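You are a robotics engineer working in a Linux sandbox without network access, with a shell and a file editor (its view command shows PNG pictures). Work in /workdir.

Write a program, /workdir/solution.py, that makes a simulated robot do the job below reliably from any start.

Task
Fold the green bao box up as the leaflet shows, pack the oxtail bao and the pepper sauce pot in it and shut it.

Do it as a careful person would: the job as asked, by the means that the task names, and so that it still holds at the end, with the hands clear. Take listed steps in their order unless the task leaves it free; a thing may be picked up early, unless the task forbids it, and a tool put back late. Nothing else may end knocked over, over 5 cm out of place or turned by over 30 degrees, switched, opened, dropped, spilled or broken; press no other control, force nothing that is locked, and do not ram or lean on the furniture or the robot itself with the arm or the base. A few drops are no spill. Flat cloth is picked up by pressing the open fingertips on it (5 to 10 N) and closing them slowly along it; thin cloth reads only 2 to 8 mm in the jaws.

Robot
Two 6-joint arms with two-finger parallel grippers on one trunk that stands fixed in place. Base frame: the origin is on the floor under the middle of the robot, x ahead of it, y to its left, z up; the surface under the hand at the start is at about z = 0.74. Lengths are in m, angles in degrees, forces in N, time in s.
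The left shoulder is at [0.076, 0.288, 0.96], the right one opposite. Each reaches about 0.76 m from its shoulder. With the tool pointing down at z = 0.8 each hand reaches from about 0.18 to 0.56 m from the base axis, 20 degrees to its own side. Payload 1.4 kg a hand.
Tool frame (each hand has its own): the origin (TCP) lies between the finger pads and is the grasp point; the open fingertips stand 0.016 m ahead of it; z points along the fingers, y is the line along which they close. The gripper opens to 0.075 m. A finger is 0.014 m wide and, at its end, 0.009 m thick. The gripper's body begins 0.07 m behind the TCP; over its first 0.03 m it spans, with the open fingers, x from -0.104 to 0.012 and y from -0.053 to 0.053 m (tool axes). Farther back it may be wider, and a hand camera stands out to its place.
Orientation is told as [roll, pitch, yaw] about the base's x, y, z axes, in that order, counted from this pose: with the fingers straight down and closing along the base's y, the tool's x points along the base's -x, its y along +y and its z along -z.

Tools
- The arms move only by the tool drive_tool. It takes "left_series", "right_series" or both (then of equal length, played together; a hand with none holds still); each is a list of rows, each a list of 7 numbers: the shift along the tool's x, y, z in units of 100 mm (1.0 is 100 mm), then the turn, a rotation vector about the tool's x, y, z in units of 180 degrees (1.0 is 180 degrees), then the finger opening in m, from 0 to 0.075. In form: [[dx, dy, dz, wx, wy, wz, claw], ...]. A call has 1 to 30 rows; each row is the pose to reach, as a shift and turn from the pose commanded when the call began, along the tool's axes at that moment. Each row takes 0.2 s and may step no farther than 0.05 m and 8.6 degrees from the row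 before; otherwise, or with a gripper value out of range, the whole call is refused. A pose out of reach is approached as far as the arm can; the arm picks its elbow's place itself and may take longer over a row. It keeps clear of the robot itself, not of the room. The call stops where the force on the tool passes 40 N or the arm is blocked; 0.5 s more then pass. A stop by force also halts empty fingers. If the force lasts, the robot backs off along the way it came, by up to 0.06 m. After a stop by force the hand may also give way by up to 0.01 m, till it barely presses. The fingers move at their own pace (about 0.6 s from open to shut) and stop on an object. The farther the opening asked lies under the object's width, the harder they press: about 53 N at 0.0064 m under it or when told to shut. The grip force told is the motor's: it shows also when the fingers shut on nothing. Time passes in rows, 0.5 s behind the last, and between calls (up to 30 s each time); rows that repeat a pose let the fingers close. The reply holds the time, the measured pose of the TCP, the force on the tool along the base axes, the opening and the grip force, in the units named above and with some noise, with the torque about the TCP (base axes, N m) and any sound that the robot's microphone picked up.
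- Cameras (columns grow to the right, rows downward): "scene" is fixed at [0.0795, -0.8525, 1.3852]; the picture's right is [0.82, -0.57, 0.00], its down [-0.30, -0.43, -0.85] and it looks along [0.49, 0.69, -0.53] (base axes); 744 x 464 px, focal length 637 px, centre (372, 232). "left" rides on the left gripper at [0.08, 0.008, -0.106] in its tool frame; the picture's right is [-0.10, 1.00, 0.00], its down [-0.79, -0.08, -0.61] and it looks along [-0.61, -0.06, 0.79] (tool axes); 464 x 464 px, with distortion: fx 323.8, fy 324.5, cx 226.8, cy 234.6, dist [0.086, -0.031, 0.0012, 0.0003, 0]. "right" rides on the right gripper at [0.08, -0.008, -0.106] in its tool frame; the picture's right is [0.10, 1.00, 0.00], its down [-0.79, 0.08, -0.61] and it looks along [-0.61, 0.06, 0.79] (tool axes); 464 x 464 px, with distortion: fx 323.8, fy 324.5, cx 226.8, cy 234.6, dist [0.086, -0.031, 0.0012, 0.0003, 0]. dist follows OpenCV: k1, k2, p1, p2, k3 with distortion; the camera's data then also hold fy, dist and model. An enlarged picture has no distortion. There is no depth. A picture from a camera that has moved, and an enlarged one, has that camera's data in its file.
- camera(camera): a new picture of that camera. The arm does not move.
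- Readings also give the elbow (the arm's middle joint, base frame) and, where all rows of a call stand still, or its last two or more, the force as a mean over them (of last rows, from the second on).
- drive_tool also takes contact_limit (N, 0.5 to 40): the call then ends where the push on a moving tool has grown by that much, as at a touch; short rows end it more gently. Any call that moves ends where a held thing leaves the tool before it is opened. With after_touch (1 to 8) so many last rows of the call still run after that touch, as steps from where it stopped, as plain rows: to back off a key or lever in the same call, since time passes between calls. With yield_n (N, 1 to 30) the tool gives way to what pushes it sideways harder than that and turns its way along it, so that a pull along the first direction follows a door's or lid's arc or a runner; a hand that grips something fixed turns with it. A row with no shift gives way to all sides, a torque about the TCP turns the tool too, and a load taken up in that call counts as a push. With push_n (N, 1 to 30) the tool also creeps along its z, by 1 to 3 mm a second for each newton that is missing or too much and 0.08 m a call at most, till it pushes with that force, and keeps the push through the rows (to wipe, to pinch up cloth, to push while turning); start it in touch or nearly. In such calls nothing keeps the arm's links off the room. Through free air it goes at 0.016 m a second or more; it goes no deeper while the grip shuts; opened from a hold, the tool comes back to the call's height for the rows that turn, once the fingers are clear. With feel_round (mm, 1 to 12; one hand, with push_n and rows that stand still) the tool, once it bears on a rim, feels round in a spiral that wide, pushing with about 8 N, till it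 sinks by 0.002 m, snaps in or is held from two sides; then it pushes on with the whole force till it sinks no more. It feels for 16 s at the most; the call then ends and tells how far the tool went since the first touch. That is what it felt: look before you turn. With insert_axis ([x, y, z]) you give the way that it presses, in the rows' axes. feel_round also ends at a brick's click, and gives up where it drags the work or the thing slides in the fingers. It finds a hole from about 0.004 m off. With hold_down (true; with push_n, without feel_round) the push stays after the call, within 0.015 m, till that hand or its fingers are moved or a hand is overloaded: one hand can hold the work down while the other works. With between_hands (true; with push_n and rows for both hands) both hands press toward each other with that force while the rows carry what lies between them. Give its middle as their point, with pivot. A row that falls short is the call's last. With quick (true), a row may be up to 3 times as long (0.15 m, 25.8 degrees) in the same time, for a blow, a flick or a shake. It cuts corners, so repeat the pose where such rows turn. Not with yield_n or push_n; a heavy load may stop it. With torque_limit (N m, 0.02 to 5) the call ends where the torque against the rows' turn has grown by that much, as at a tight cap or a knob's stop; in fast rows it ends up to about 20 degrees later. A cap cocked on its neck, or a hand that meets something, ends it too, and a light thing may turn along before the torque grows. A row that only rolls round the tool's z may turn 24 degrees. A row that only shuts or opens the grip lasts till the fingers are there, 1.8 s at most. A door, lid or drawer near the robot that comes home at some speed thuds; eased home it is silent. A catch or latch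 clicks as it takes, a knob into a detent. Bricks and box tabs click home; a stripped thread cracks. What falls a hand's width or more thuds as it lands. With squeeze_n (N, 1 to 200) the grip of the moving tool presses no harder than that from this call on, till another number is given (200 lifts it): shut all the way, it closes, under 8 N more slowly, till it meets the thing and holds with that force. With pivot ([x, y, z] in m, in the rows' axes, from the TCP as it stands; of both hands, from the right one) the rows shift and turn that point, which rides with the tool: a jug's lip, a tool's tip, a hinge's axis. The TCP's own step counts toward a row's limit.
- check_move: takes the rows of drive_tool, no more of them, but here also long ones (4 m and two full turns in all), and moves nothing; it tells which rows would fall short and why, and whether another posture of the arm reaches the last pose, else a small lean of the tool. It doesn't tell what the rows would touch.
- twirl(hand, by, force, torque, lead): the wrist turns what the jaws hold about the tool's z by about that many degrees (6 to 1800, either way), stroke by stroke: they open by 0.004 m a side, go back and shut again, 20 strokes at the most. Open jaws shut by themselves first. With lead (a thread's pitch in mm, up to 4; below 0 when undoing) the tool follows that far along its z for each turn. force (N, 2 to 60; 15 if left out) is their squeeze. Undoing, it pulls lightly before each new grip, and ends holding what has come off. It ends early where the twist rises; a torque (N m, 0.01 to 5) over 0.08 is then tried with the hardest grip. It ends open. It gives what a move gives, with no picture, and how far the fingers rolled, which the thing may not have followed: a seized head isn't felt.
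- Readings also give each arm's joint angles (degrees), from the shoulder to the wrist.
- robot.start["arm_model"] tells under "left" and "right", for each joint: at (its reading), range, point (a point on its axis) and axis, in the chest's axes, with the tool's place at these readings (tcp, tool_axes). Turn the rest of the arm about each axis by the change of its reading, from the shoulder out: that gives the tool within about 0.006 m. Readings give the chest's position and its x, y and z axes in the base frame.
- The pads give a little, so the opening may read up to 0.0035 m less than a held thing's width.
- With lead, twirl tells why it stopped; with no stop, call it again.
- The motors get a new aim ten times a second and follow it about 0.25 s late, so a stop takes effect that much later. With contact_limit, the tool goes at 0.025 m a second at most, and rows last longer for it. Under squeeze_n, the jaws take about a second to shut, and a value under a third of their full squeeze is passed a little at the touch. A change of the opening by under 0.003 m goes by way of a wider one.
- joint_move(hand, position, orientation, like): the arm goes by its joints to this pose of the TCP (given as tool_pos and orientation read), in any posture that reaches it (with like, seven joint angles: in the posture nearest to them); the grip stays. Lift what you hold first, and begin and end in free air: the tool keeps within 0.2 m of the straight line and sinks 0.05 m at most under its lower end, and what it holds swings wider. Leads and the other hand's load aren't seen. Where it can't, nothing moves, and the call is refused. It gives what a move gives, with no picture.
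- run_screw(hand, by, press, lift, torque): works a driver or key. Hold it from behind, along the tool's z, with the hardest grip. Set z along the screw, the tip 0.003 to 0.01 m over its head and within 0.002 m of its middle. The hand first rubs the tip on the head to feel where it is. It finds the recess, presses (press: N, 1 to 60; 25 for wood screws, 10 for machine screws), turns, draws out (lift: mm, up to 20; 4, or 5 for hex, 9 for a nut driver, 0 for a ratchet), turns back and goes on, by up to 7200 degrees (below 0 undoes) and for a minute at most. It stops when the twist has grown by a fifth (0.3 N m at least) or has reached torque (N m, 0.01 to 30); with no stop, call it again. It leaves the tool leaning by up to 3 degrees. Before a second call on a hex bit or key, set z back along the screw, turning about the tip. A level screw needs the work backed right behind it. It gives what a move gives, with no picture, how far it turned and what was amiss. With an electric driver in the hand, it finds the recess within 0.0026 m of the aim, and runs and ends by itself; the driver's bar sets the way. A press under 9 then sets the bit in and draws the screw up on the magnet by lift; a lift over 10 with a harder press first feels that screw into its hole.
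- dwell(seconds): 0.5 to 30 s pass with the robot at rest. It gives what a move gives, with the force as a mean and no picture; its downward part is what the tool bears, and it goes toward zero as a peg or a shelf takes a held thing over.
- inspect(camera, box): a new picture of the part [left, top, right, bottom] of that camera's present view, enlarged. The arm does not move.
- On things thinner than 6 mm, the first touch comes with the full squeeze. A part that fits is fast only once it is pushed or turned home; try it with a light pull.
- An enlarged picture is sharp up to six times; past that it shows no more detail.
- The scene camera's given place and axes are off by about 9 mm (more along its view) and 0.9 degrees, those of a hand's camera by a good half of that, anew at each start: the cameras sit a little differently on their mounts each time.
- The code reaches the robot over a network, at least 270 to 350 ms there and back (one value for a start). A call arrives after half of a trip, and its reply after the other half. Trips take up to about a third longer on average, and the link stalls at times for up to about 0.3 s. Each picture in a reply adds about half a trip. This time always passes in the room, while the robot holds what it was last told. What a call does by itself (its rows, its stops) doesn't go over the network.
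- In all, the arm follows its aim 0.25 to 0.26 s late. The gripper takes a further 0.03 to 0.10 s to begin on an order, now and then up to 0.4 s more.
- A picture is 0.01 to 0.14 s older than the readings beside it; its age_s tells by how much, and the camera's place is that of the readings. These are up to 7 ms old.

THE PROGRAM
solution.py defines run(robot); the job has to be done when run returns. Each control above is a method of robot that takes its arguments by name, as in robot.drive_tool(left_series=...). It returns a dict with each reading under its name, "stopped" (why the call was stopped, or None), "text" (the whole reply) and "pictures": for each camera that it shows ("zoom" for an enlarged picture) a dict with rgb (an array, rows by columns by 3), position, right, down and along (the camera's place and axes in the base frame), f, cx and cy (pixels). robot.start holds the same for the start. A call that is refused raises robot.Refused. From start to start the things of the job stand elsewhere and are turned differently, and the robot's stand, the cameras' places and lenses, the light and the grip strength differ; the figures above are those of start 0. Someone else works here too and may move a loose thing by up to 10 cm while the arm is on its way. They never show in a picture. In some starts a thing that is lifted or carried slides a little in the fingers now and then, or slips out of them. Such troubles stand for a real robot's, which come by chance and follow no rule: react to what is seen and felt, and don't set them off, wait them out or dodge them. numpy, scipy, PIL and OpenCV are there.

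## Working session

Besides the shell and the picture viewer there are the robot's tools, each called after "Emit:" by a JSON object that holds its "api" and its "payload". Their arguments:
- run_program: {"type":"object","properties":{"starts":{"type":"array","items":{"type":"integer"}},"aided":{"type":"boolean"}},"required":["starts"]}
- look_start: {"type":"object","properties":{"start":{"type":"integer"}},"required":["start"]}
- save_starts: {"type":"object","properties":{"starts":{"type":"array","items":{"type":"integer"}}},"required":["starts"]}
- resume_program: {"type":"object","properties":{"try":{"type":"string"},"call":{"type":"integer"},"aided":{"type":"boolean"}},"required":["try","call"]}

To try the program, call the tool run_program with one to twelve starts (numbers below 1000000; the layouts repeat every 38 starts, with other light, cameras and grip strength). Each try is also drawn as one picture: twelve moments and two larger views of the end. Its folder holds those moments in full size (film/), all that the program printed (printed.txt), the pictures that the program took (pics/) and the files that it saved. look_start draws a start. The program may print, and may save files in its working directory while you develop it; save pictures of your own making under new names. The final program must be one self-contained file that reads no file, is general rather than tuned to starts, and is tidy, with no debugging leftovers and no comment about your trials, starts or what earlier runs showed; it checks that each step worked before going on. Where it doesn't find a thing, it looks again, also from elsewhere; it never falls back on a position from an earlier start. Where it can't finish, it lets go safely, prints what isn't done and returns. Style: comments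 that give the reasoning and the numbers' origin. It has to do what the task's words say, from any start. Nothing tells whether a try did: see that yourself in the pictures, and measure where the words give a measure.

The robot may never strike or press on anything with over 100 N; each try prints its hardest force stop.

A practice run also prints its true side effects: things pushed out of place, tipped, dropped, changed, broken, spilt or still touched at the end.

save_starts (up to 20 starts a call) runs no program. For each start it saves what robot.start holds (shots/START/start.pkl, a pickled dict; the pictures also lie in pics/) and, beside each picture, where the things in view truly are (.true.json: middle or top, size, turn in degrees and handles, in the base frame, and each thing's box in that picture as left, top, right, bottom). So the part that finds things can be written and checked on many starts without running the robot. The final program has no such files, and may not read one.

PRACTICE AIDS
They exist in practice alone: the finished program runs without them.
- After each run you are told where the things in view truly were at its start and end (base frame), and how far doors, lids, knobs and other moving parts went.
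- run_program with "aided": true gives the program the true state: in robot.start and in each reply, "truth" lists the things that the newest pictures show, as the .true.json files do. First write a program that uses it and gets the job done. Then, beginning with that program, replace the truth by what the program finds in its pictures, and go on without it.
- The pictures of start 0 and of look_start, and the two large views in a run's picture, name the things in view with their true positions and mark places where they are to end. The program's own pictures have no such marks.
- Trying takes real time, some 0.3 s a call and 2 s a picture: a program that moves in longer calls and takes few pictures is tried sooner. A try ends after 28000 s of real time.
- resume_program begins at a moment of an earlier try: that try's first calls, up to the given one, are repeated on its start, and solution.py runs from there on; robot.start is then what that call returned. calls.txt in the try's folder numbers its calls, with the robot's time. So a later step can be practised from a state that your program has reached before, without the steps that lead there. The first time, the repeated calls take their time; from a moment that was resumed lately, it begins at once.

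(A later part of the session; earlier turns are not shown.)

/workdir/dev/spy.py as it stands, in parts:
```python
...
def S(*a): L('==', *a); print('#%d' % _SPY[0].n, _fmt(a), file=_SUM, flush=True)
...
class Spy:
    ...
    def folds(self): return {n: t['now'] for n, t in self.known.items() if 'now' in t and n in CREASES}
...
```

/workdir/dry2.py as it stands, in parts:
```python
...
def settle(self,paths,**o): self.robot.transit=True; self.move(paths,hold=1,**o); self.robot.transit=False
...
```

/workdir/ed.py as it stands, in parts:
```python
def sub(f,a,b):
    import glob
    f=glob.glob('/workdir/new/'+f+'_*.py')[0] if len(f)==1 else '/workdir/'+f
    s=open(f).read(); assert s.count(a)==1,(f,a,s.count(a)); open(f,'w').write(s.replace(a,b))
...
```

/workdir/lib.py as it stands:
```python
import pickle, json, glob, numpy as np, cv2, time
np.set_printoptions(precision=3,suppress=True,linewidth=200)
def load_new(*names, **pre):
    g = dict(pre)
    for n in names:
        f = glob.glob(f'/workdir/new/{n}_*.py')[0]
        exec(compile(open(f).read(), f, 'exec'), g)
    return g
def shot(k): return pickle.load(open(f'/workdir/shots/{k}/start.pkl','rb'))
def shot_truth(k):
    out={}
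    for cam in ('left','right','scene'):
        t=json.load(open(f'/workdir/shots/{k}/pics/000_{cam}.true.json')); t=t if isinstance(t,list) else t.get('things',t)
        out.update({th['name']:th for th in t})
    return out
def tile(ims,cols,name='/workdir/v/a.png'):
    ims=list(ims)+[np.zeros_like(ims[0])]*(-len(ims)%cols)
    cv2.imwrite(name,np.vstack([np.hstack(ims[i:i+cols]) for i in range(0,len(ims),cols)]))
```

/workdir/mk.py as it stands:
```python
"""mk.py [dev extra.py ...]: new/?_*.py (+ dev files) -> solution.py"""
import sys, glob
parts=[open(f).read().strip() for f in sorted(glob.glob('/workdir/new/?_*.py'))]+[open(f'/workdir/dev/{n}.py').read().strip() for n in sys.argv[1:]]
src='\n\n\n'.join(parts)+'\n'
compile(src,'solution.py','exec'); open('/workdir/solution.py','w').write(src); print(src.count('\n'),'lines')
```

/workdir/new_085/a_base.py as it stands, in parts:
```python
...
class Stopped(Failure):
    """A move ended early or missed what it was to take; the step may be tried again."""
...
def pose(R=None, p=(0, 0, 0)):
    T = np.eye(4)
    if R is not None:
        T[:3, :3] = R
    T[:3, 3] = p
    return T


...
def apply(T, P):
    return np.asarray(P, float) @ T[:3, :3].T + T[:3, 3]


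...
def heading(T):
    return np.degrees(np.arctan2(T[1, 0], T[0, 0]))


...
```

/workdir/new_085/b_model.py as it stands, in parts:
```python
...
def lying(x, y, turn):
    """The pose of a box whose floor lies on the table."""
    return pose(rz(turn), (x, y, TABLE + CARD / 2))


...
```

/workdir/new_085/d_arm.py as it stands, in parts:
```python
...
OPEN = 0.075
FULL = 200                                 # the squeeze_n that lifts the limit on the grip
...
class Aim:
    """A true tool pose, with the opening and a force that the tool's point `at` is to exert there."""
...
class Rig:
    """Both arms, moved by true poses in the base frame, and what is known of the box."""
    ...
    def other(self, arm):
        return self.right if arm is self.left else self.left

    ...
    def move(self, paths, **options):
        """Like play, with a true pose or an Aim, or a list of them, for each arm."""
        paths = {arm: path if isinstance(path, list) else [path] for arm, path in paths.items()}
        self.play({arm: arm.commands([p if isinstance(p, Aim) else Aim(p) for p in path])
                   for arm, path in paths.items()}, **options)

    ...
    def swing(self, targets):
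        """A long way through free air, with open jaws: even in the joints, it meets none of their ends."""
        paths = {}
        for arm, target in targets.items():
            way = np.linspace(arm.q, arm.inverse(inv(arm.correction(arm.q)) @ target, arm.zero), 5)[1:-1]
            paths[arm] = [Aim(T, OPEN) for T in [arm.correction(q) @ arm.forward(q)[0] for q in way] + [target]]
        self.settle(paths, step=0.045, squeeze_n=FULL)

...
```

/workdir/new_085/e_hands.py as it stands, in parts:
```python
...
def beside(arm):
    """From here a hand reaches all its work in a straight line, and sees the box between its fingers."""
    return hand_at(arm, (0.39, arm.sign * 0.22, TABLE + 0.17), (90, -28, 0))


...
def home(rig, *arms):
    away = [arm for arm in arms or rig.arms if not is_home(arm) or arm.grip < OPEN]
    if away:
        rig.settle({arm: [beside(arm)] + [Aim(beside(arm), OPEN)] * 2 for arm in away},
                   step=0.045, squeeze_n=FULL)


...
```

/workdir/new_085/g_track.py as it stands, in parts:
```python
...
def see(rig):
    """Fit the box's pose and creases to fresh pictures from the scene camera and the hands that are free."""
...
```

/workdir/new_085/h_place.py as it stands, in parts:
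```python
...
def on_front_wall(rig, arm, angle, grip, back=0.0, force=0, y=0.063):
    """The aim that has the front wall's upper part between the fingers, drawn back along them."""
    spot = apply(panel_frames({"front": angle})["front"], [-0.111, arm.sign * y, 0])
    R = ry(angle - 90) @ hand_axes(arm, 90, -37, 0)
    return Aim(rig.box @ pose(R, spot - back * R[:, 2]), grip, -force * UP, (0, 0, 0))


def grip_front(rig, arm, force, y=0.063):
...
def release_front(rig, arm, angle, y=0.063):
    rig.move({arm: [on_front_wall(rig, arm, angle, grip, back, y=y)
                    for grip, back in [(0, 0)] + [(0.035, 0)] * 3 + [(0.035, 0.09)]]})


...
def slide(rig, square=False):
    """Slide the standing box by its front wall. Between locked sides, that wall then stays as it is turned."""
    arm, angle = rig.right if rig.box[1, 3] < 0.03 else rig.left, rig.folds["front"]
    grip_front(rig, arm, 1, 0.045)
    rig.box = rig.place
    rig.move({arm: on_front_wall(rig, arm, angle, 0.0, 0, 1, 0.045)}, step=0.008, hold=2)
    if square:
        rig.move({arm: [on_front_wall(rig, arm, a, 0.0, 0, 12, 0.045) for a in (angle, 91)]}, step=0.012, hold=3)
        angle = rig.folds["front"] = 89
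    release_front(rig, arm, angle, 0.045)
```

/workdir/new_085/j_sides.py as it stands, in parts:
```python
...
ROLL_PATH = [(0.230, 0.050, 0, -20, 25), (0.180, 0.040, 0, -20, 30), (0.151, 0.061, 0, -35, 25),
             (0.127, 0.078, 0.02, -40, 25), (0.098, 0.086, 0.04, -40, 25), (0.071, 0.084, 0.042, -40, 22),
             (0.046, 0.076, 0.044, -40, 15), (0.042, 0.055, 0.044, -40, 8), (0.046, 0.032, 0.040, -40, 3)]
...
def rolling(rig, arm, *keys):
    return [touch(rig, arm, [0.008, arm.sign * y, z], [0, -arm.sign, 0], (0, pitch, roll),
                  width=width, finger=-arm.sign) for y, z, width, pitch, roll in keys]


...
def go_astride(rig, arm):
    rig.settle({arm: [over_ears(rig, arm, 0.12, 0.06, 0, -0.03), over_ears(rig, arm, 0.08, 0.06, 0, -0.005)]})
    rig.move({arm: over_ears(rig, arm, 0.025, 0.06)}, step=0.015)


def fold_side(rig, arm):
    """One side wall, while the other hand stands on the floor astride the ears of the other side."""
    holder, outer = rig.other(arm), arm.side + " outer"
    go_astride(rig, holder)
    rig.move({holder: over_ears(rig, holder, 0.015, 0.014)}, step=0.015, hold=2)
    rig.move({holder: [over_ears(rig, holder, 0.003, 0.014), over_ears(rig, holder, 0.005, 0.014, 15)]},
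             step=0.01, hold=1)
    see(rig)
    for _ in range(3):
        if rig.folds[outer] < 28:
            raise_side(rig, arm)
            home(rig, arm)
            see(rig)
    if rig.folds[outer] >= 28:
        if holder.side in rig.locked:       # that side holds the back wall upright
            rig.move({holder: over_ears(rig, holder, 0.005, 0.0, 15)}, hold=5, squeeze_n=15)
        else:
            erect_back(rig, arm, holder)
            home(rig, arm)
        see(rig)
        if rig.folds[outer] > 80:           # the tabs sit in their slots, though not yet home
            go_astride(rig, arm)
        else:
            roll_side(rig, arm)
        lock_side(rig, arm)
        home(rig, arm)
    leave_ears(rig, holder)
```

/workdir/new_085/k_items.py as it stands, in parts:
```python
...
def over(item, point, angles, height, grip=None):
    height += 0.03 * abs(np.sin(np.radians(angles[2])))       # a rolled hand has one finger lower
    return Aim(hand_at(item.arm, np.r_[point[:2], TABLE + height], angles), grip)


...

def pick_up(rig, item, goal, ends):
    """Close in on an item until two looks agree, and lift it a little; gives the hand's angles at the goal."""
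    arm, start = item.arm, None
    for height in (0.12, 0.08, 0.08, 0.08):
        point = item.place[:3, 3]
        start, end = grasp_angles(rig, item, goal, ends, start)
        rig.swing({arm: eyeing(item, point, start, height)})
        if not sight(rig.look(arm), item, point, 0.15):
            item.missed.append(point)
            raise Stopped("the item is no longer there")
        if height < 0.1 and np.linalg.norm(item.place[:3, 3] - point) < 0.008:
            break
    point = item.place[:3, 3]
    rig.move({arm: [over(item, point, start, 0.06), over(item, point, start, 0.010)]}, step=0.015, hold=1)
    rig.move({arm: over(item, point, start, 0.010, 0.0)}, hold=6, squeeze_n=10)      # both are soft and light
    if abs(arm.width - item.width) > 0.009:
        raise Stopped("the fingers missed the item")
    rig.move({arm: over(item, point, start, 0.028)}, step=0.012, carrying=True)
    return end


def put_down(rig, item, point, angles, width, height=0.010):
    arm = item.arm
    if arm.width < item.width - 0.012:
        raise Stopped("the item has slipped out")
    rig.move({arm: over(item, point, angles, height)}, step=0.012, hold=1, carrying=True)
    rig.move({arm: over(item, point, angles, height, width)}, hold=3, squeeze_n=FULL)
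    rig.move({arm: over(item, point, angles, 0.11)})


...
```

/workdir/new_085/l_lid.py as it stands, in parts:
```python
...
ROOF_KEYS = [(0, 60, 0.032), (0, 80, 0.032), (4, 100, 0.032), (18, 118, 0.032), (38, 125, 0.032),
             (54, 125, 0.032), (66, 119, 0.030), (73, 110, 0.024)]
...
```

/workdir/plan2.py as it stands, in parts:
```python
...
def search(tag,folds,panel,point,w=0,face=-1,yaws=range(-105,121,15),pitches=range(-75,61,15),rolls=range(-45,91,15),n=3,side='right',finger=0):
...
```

```bash
cd /workdir && cat > jumps2.py <<'E'
import glob,re,numpy as np
for f in sorted(glob.glob('runs/0[78]*/log.txt')):
    last=None; it={}; pend=[]; out=[]
    for line in open(f):
        m=re.match(r'\s+(oxtail bao|pepper sauce pot) \[(.*?), (.*?), (.*?)\] (\S+) (\S+)',line)
        if m:
            p=np.array([float(m[2]),float(m[3]),float(m[4])])
            if m[1] in it and np.linalg.norm((p-it[m[1]])[:2])>0.018 and it[m[1]][2]<0.765 and p[2]<0.768: pend.append((m[1][:3],round(np.linalg.norm(p-it[m[1]])*1000)))
            it[m[1]]=p; continue
        w=line.split()
        if not line.startswith('#') or len(w)<2: continue
        if pend: out.append((w[0],w[1].split(':')[0],pend)); pend=[]
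        m=re.search(r'box\((-?\d+),(-?\d+),(-?[\d.]+)\)',line)
        if m:
            p=np.array([float(x) for x in m.groups()])
            if last is not None and np.linalg.norm((p-last)[:2])>22 and not re.match('drag|slide|release_front',w[1]): out.append((w[0],w[1].split(':')[0],'BOX',(p-last).round().tolist()))
            last=p
    if out: print(f[5:-8],*out)
E
python3 jumps2.py | cut -c1-260
```

```text
076_start13 ('#49', 'pick_up', [('oxt', 53)])
078_start2 ('#98', 'pick_up', [('pep', 95)])
079_start2 ('#382', 'retreat', 'BOX', [-9.0, -26.0, 8.0])
080_start14 ('#320', 'roll_side', 'BOX', [14.0, -19.0, -4.0]) ('#327', 'retreat', 'BOX', [65.0, 6.0, -10.0])
080_start16 ('#360', 'retreat', 'BOX', [39.0, 12.0, -5.0])
080_start3 ('#524', 'slide', [('oxt', 18), ('pep', 22)]) ('#551', 'shut_lid', [('pep', 21)]) ('#555', 'shut_lid', [('oxt', 19), ('pep', 24)]) ('#566', 'grip_front', [('oxt', 29), ('pep', 30)]) ('#566', 'grip_front', 'BOX', [3.0, 30.0, 2.0]) ('#567', 'grip_fron
081_start4 ('#493', 'both', [('pep', 30)]) ('#494', 'both', 'BOX', [-28.0, 0.0, 1.0])
081_start6 ('#500', 'both', [('pep', 26)]) ('#501', 'both', 'BOX', [-34.0, 1.0, -0.0])
081_start9 ('#246', 'fold_back_ear', 'BOX', [-47.0, 25.0, -0.0]) ('#476', 'pack', [('oxt', 26)]) ('#476', 'pack', 'BOX', [6.0, 28.0, 8.0]) ('#490', 'slide', [('oxt', 37), ('pep', 37)]) ('#499', 'fold_lid_flaps', [('oxt', 26), ('pep', 26)]) ('#499', 'fold_lid_f
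082_start18 ('#449', 'slide', [('pep', 23)])
082_start19 ('#175', 'overfold_back', 'BOX', [-49.0, -30.0, 15.0]) ('#212', 'overfold_back', 'BOX', [-49.0, -32.0, 16.0])
083_start38 ('#380', 'pick_up', [('oxt', 58)]) ('#382', 'check', [('oxt', 18)])
083_start46 ('#429', 'pick_up', [('oxt', 52)]) ('#431', 'retreat', [('oxt', 38)])
083_start50 ('#425', 'pick_up', [('pep', 53)]) ('#426', 'pick_up', [('pep', 25)])
084_start42 ('#419', 'pick_up', [('pep', 57)])
085_start53 ('#48', 'pick_up', [('oxt', 75)])
```

```bash
cd /workdir && cat ed.py && python3 - <<'E'
from ed import *
sub('e','''    if away:
        rig.settle({arm: [beside(arm)] + [Aim(beside(arm), OPEN)] * 2 for arm in away},
                   step=0.045, squeeze_n=FULL)
''','''    if any(arm.pose[0, 3] < 0.1 for arm in away):       # from back there a straight line meets the trunk
        rig.swing({arm: beside(arm) for arm in away})
    elif away:
        rig.settle({arm: [beside(arm)] + [Aim(beside(arm), OPEN)] * 2 for arm in away},
                   step=0.045, squeeze_n=FULL)
''')
sub('k','''    """Close in on an item until two looks agree, and lift it a little; gives the hand's angles at the goal."""
    arm, start = item.arm, None
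    for height in (0.12, 0.08, 0.08, 0.08):
''','''    """Close in on an item, as long as it stays put, and lift it a little; gives the hand's angles at the goal."""
    arm, start, height = item.arm, None, 0.12
    for _ in range(7):
''')
sub('k','''        if height < 0.1 and np.linalg.norm(item.place[:3, 3] - point) < 0.008:
            break
    point = item.place[:3, 3]
    rig.move({arm: [over(item, point, start, 0.06), over(item, point, start, 0.010)]}, step=0.015, hold=1)
    rig.move({arm: over(item, point, start, 0.010, 0.0)}, hold=6, squeeze_n=10)      # both are soft and light
    if abs(arm.width - item.width) > 0.009:
        raise Stopped("the fingers missed the item")
    rig.move({arm: over(item, point, start, 0.028)}, step=0.012, carrying=True)
    return end
''','''        stayed = np.linalg.norm(item.place[:3, 3] - point) < 0.008
        if stayed and height < 0.06:
            break
        height = 0.055 if stayed and height < 0.1 else 0.08       # the bao is 0.042 high
    point = item.place[:3, 3]
    rig.move({arm: [over(item, point, start, 0.05), over(item, point, start, 0.010)]}, step=0.015, hold=1)
    rig.move({arm: over(item, point, start, 0.010, 0.0)}, hold=9, squeeze_n=10)      # both are soft and light
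    check_held(item)
    rig.move({arm: over(item, point, start, 0.028)}, step=0.012, carrying=True)
    check_held(item)
    return end
''')
sub('k','''def pick_up(rig''','''def check_held(item):
    if abs(item.arm.width - item.width) > 0.009:
        raise Stopped(f"the {item.name} is not in the fingers")


def pick_up(rig''')
sub('k','''    if arm.width < item.width - 0.012:
        raise Stopped("the item has slipped out")
''','''    check_held(item)
''')
sub('h','''    arm, angle = rig.right if rig.box[1, 3] < 0.03 else rig.left, rig.folds["front"]
''','''    half_up = {arm: 20 < rig.folds[arm.side + " outer"] < 80 for arm in rig.arms}       # such a flap is in the way
    arm, angle = min(rig.arms, key=lambda arm: half_up[arm] - arm.sign * (rig.box[1, 3] - 0.03)), rig.folds["front"]
''')
sub('j','''    holder, outer = rig.other(arm), arm.side + " outer"
    go_astride(rig, holder)
''','''    holder, outer = rig.other(arm), arm.side + " outer"
    if rig.folds[outer] > 20 or rig.folds["front"] < 83:       # leaning out, it lifts its ear into the fold
        slide(rig, square=True)
        home(rig)
        see(rig)
    go_astride(rig, holder)
''')
E
python3 mk.py; sed -n 1,47p dry2.py | cut -c1-220; sed -n 56,120p dry2.py
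```

```text
def sub(f,a,b):
    import glob
    f=glob.glob('/workdir/new/'+f+'_*.py')[0] if len(f)==1 else '/workdir/'+f
    s=open(f).read(); assert s.count(a)==1,(f,a,s.count(a)); open(f,'w').write(s.replace(a,b))
def between(f,a,b,new):
    import glob
    f=glob.glob('/workdir/new/'+f+'_*.py')[0] if len(f)==1 else '/workdir/'+f
    s=open(f).read(); i=s.index(a); j=s.index(b,i+1) if b else len(s); open(f,'w').write(s[:i]+new+s[j:])
1936 lines
"""Dry run of the whole chain in new/: joint margins, trunk, card (transit rows), items, arm against arm."""
import sys, glob, numpy as np
import clear as C
from dry import Dry
from lib import shot, shot_truth
G={}
for f in sorted(glob.glob('/workdir/new/?_*.py')): exec(compile(open(f).read().replace('length) < 0.014','length) < 9'),f,'exec'),G)
globals().update({k:v for k,v in G.items() if not k.startswith('__')})
class D2(Dry):
    def __init__(s,start,warn=3): Dry.__init__(s,dict(G,Arm=C.Arm),start,warn); s.rig=None; s.items=[]; s.check=False; s.hook=D2.row; s.worst={}
    def where(s):
        f=sys._getframe(); out=[]
        while f:
            if '/new/' in f.f_code.co_filename and f.f_code.co_name not in ('play','move','attempt','repeat','<lambda>'): out.append('%s:%d'%(f.f_code.co_name,f.f_lineno))
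            f=f.f_back
        return ' < '.join(out[:3])
    def note(s,kind,mm,what,lim):
        if mm<lim and mm<s.worst.get(kind,(999,))[0]: s.worst[kind]=(mm,what)
    def row(s):
        for side in s.moving:
            T,w,q=s.T[side],s.w[side],s.q[side]
            P=C.all_parts(side,T,w,q); N=[n for n,v in P.items() if n not in('upper','elbow','fore') for _ in v]; V=np.vstack([v for n,v in P.items() if n not in('upper','elbow','fore')])
            d=V[:,0]-np.interp(np.abs(V[:,1]),(0.17,0.3),(0.175,0.05)); s.note(side+' trunk',d.min()*1000,N[d.argmin()]+str(np.round(V[d.argmin()],2)),0)
            if not s.check: continue
            w_=s.where()
            if s.transit and "drag" not in w_:
                c=C.clearance(side,T,w,C.card_points(s.rig.folds,s.rig.box),True,q); n=min(c,key=lambda k:c[k][0]+(99 if c[k][1]=='table' else 0)); s.note(side+' card',c[n][0],n+'-'+c[n][1],6)
            for it in s.items:
                if it.place is not None and it.arm.side==side and not any(k in w_ for k in ('pick_up','put_down','park','pack')):
                    t=np.linspace(0,6.28,16); Q=np.array([it.place[:3,3]+[r*np.cos(a),r*np.sin(a),z] for a in t for r,z in ((it.half_axes[0]+.006,.03),(.02,.042))])
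                    c=C.clearance(side,T,w,(Q,np.zeros(len(Q),int)),True,q); n=min(c,key=lambda k:c[k][0]+(999 if c[k][1]=='table' else 0))
                    if c[n][1]!='table': s.note(side+' item',c[n][0],n,20)
        if s.check and np.linalg.norm(s.T['left'][:3,3]-s.T['right'][:3,3])<0.33:
            b=C.between(s.T['left'],s.w['left'],s.T['right'],s.w['right']).split(); s.note('arms',float(b[1]),b[0],15)
    def drive_tool(s,**kw):
        s.moving=[k for k in s.arms if k+'_series' in kw]; s.worst={}
        r=Dry.drive_tool(s,**kw)
        if s.worst: print('#%d'%s.n,{k:'%.0f %s'%v for k,v in s.worst.items()},s.where())
        for k in s.arms: r[k+'_grip_width']=max(s.w[k],s.held.get(k,0.0011))
        if 'lock_side' in s.where():
            for k in s.moving: r[k+'_grip_width']=max(s.w[k],0.0063)
            if kw.get('squeeze_n')==6 and len(kw[s.moving[0]+'_series'])<10: r['heard']='click'
        return r
    def check_move(s,**k): return {'text':''}
    held={}; transit=False
def fresh(k=0,box=None,check=True):
    robot=D2(shot(k)); rig=Rig(robot); robot.rig=rig; rig.box=rig.place=box
def sight(view,item,middle,reach):
    if item.place is None or reach==0.06 or reach==0.13: item.place=pose(rz(-60),np.r_[middle[:2],TABLE])
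    D2.held={item.arm.side:item.width}; return True
G['sight']=sight; Rig.look=lambda *a,**k:None; Rig.look_down=lambda *a,**k:None
def chain(rig,stages,dx=0,dy=0,dh=0):
    items=things_to_pack(rig); rig.robot.items=items
    for it in items: it.place=pose(rz(40),it.parking)
    G['bring_to_place']=lambda rig,slack=1: setattr(rig,'box',lying(rig.place[0,3]+dx,rig.place[1,3]+dy,heading(rig.place)+dh))
    rig.place=BACK_PLACE
    for name,stage in STAGES[1:]:
        G['bring_to_place'](rig); rig.robot.check=name[:9] in stages or any(s in name for s in stages); t=rig.robot.time
        print('==',name); stage(rig,items); rig.robot.held={}; print('   %.0f s'%(rig.robot.time-t))
        if 'pack' in name: rig.robot.items=[]
if __name__=='__main__':
    if sys.argv[4:]: G['STIFFNESS']=STIFFNESS*1e3
    a=[float(v) for v in sys.argv[1:4]]
    chain(fresh(0,BACK_PLACE),sys.argv[4:],*a)
```

```bash
cd /workdir && cat > dev/faults.py <<'E'
def _take():
    for k in range(99):
        try: os.mkdir('/workdir/dev/lock/%d' % k); return k
        except FileExistsError: pass
_PLAN = [l.split() for l in open('/workdir/dev/faults.txt')]
_TODO = []
_begin = begin
def begin(robot):
    r = _begin(robot); _TODO.extend(_PLAN[_take() % len(_PLAN)]); S('FAULTS', *_TODO); return r
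def once(name):
    if name in _TODO: _TODO.remove(name); S('FAULT', name); return True
_ABORT = [None]
_move = Rig.move
def _m(self, paths, **o):
    _move(self, paths, **o)
    if _ABORT[0]:
        names = []; f = sys._getframe(1)
        while f: names.append(f.f_code.co_name); f = f.f_back
        if _ABORT[0][0] in names and 'settle' not in names:
            _ABORT[0][1] -= 1
            if _ABORT[0][1] == 0:
                _ABORT[0] = None
                for a in self.arms: a.command, a.lost = a.read, True
                raise Stopped('provoked')
Rig.move = _m
def _wrap(name):
    inner = globals()[name]
    def wrapped(rig, *a, **k):
        for t in list(_TODO):
            p = t.split(':')
            if p[0] == 'abort' and p[1] == name: once(t); _ABORT[0] = [name, int(p[2])]; break
        return inner(rig, *a, **k)
    wrapped.__name__ = name; globals()[name] = wrapped
for _n in ('shut_lid', 'fold_wing', 'fold_back_ear', 'fold_front_ear', 'raise_side', 'overfold_back', 'overfold_front', 'lock_side', 'fold_lid_flaps', 'raise_back', 'erect_back'): _wrap(_n)
_roll = roll_side
def roll_side(rig, arm):
    if once('crush:' + arm.side):
        keys = [(y - 0.016 * (k > 4), *rest) for k, (y, *rest) in enumerate(ROLL_PATH)][:-1]
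        rig.settle({arm: rolling(rig, arm, *keys[:2])}); rig.move({arm: rolling(rig, arm, *keys[2:])}, step=0.012, hold=1)
        raise Stopped('provoked')
    _roll(rig, arm)
def shove(rig, name):
    for t in list(_TODO):
        p = t.split(':')
        if p[0] == 'shove' and p[1] == name and once(t):
            old, place, folds = rig.box, rig.place, dict(rig.folds); rig.place = lying(old[0, 3] + float(p[2]) / 1000, old[1, 3] + float(p[3]) / 1000, heading(old) + float(p[4]))
            slide(rig); home(rig); rig.box, rig.place = old, place
_fold_side = fold_side
def fold_side(rig, arm):
    if once('lean:' + arm.side):
        grip_front(rig, rig.right, 18); rig.move({rig.right: on_front_wall(rig, rig.right, 76, 0.0, 0, 8)}, hold=2); release_front(rig, rig.right, 79); home(rig); see(rig); rig.folds['front'] = 85
    shove(rig, 'side' + arm.side); _fold_side(rig, arm)
_flf = fold_lid_flaps
def fold_lid_flaps(rig, arm): shove(rig, 'wing' + arm.side); _flf(rig, arm)
_shut = shut_lid
def shut_lid(rig):
    global ROOF_KEYS
    shove(rig, 'lid')
    if once('outside'):
        keep = ROOF_KEYS; ROOF_KEYS = [(l, min(t, 75), d) for l, t, d in keep]
        try: _shut(rig)
        finally: ROOF_KEYS = keep
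    else: _shut(rig)
_put = put_down
def put_down(rig, item, point, angles, width, height=0.010):
    for t in list(_TODO):
        p = t.split(':')
        if p[0] == 'drop' and p[1] in item.name and height > 0.011 and once(t):
            at = apply(rig.box, [0, item.arm.sign * float(p[2]) / 1000, 0]); rig.move({item.arm: over(item, at, angles, 0.098)}, hold=2, step=0.025)
            rig.move({item.arm: over(item, at, angles, 0.098, 0.07)}, hold=4, squeeze_n=FULL); raise Stopped('provoked')
    _put(rig, item, point, angles, width, height)
E
cat > dev/faults.txt <<'E'
crush:left abort:shut_lid:6
crush:right abort:fold_wing:2
lean:left abort:shut_lid:8
abort:fold_back_ear:2 abort:lock_side:4 outside
abort:raise_side:2 drop:bao:31 drop:pot:46
abort:raise_back:2 abort:fold_front_ear:2 drop:pot:200
abort:overfold_back:4 abort:erect_back:1 drop:bao:100
abort:overfold_front:2 drop:pot:95 abort:fold_lid_flaps:3
E
rm -rf dev/lock; mkdir dev/lock; python3 mk.py spy faults; rm -rf new_086; cp -r new new_086; timeout 500 python3 dry2.py 0 0 0 2>&1 | tail -30 | cut -c1-200
```

```text
2162 lines
#1 {'right trunk': '-112 body[-0.06 -0.54  1.  ]'} 
#2 {'right trunk': '-98 camera[-0.05 -0.45  1.07]'} swing:228 < home:48
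== fold the back wall up
#22 {'left trunk': '-21 j5[0.12 0.2  1.02]'} raise_back:69 < fold_back_wall:18
   103 s
== fold the front wall up
   55 s
== fold the ears in
   109 s
== fold and lock the side walls
   203 s
== pack the bao and the pot
Traceback (most recent call last):
  File "/workdir/dry2.py", line 72, in <module>
    chain(fresh(0,BACK_PLACE),sys.argv[4:],*a)
    ~~~~~^^^^^^^^^^^^^^^^^^^^^^^^^^^^^^^^^^^^^
  File "/workdir/dry2.py", line 67, in chain
    print('==',name); stage(rig,items); rig.robot.held={}; print('   %.0f s'%(rig.robot.time-t))
                      ~~~~~^^^^^^^^^^^
  File "/workdir/new/m_run.py", line 45, in pack_items
    pack(rig, item)
    ~~~~^^^^^^^^^^^
  File "/workdir/new/k_items.py", line 178, in pack
    if is_packed(rig, item):
       ~~~~~~~~~^^^^^^^^^^^
  File "/workdir/new/k_items.py", line 155, in is_packed
    there = sight(rig.look(arm), item, rig.box[:3, 3], 0.13, 1)
TypeError: sight() takes 4 positional arguments but 5 were given
```

```bash
cd /workdir && sed -i 's/def sight(view,item,middle,reach):/def sight(view,item,middle,reach,doubt=0):/' dry2.py && timeout 500 python3 dry2.py 0 0 0 2>&1 | tail -12 | cut -c1-200
```

```text
   55 s
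== fold the ears in
   109 s
== fold and lock the side walls
   203 s
== pack the bao and the pot
   65 s
== fold the lid's wings and tuck
#210 right margin 2 joint 4 row 16/24  fold_lid_flaps:46 < fold_wings:54
   63 s
== shut the lid
   30 s
```

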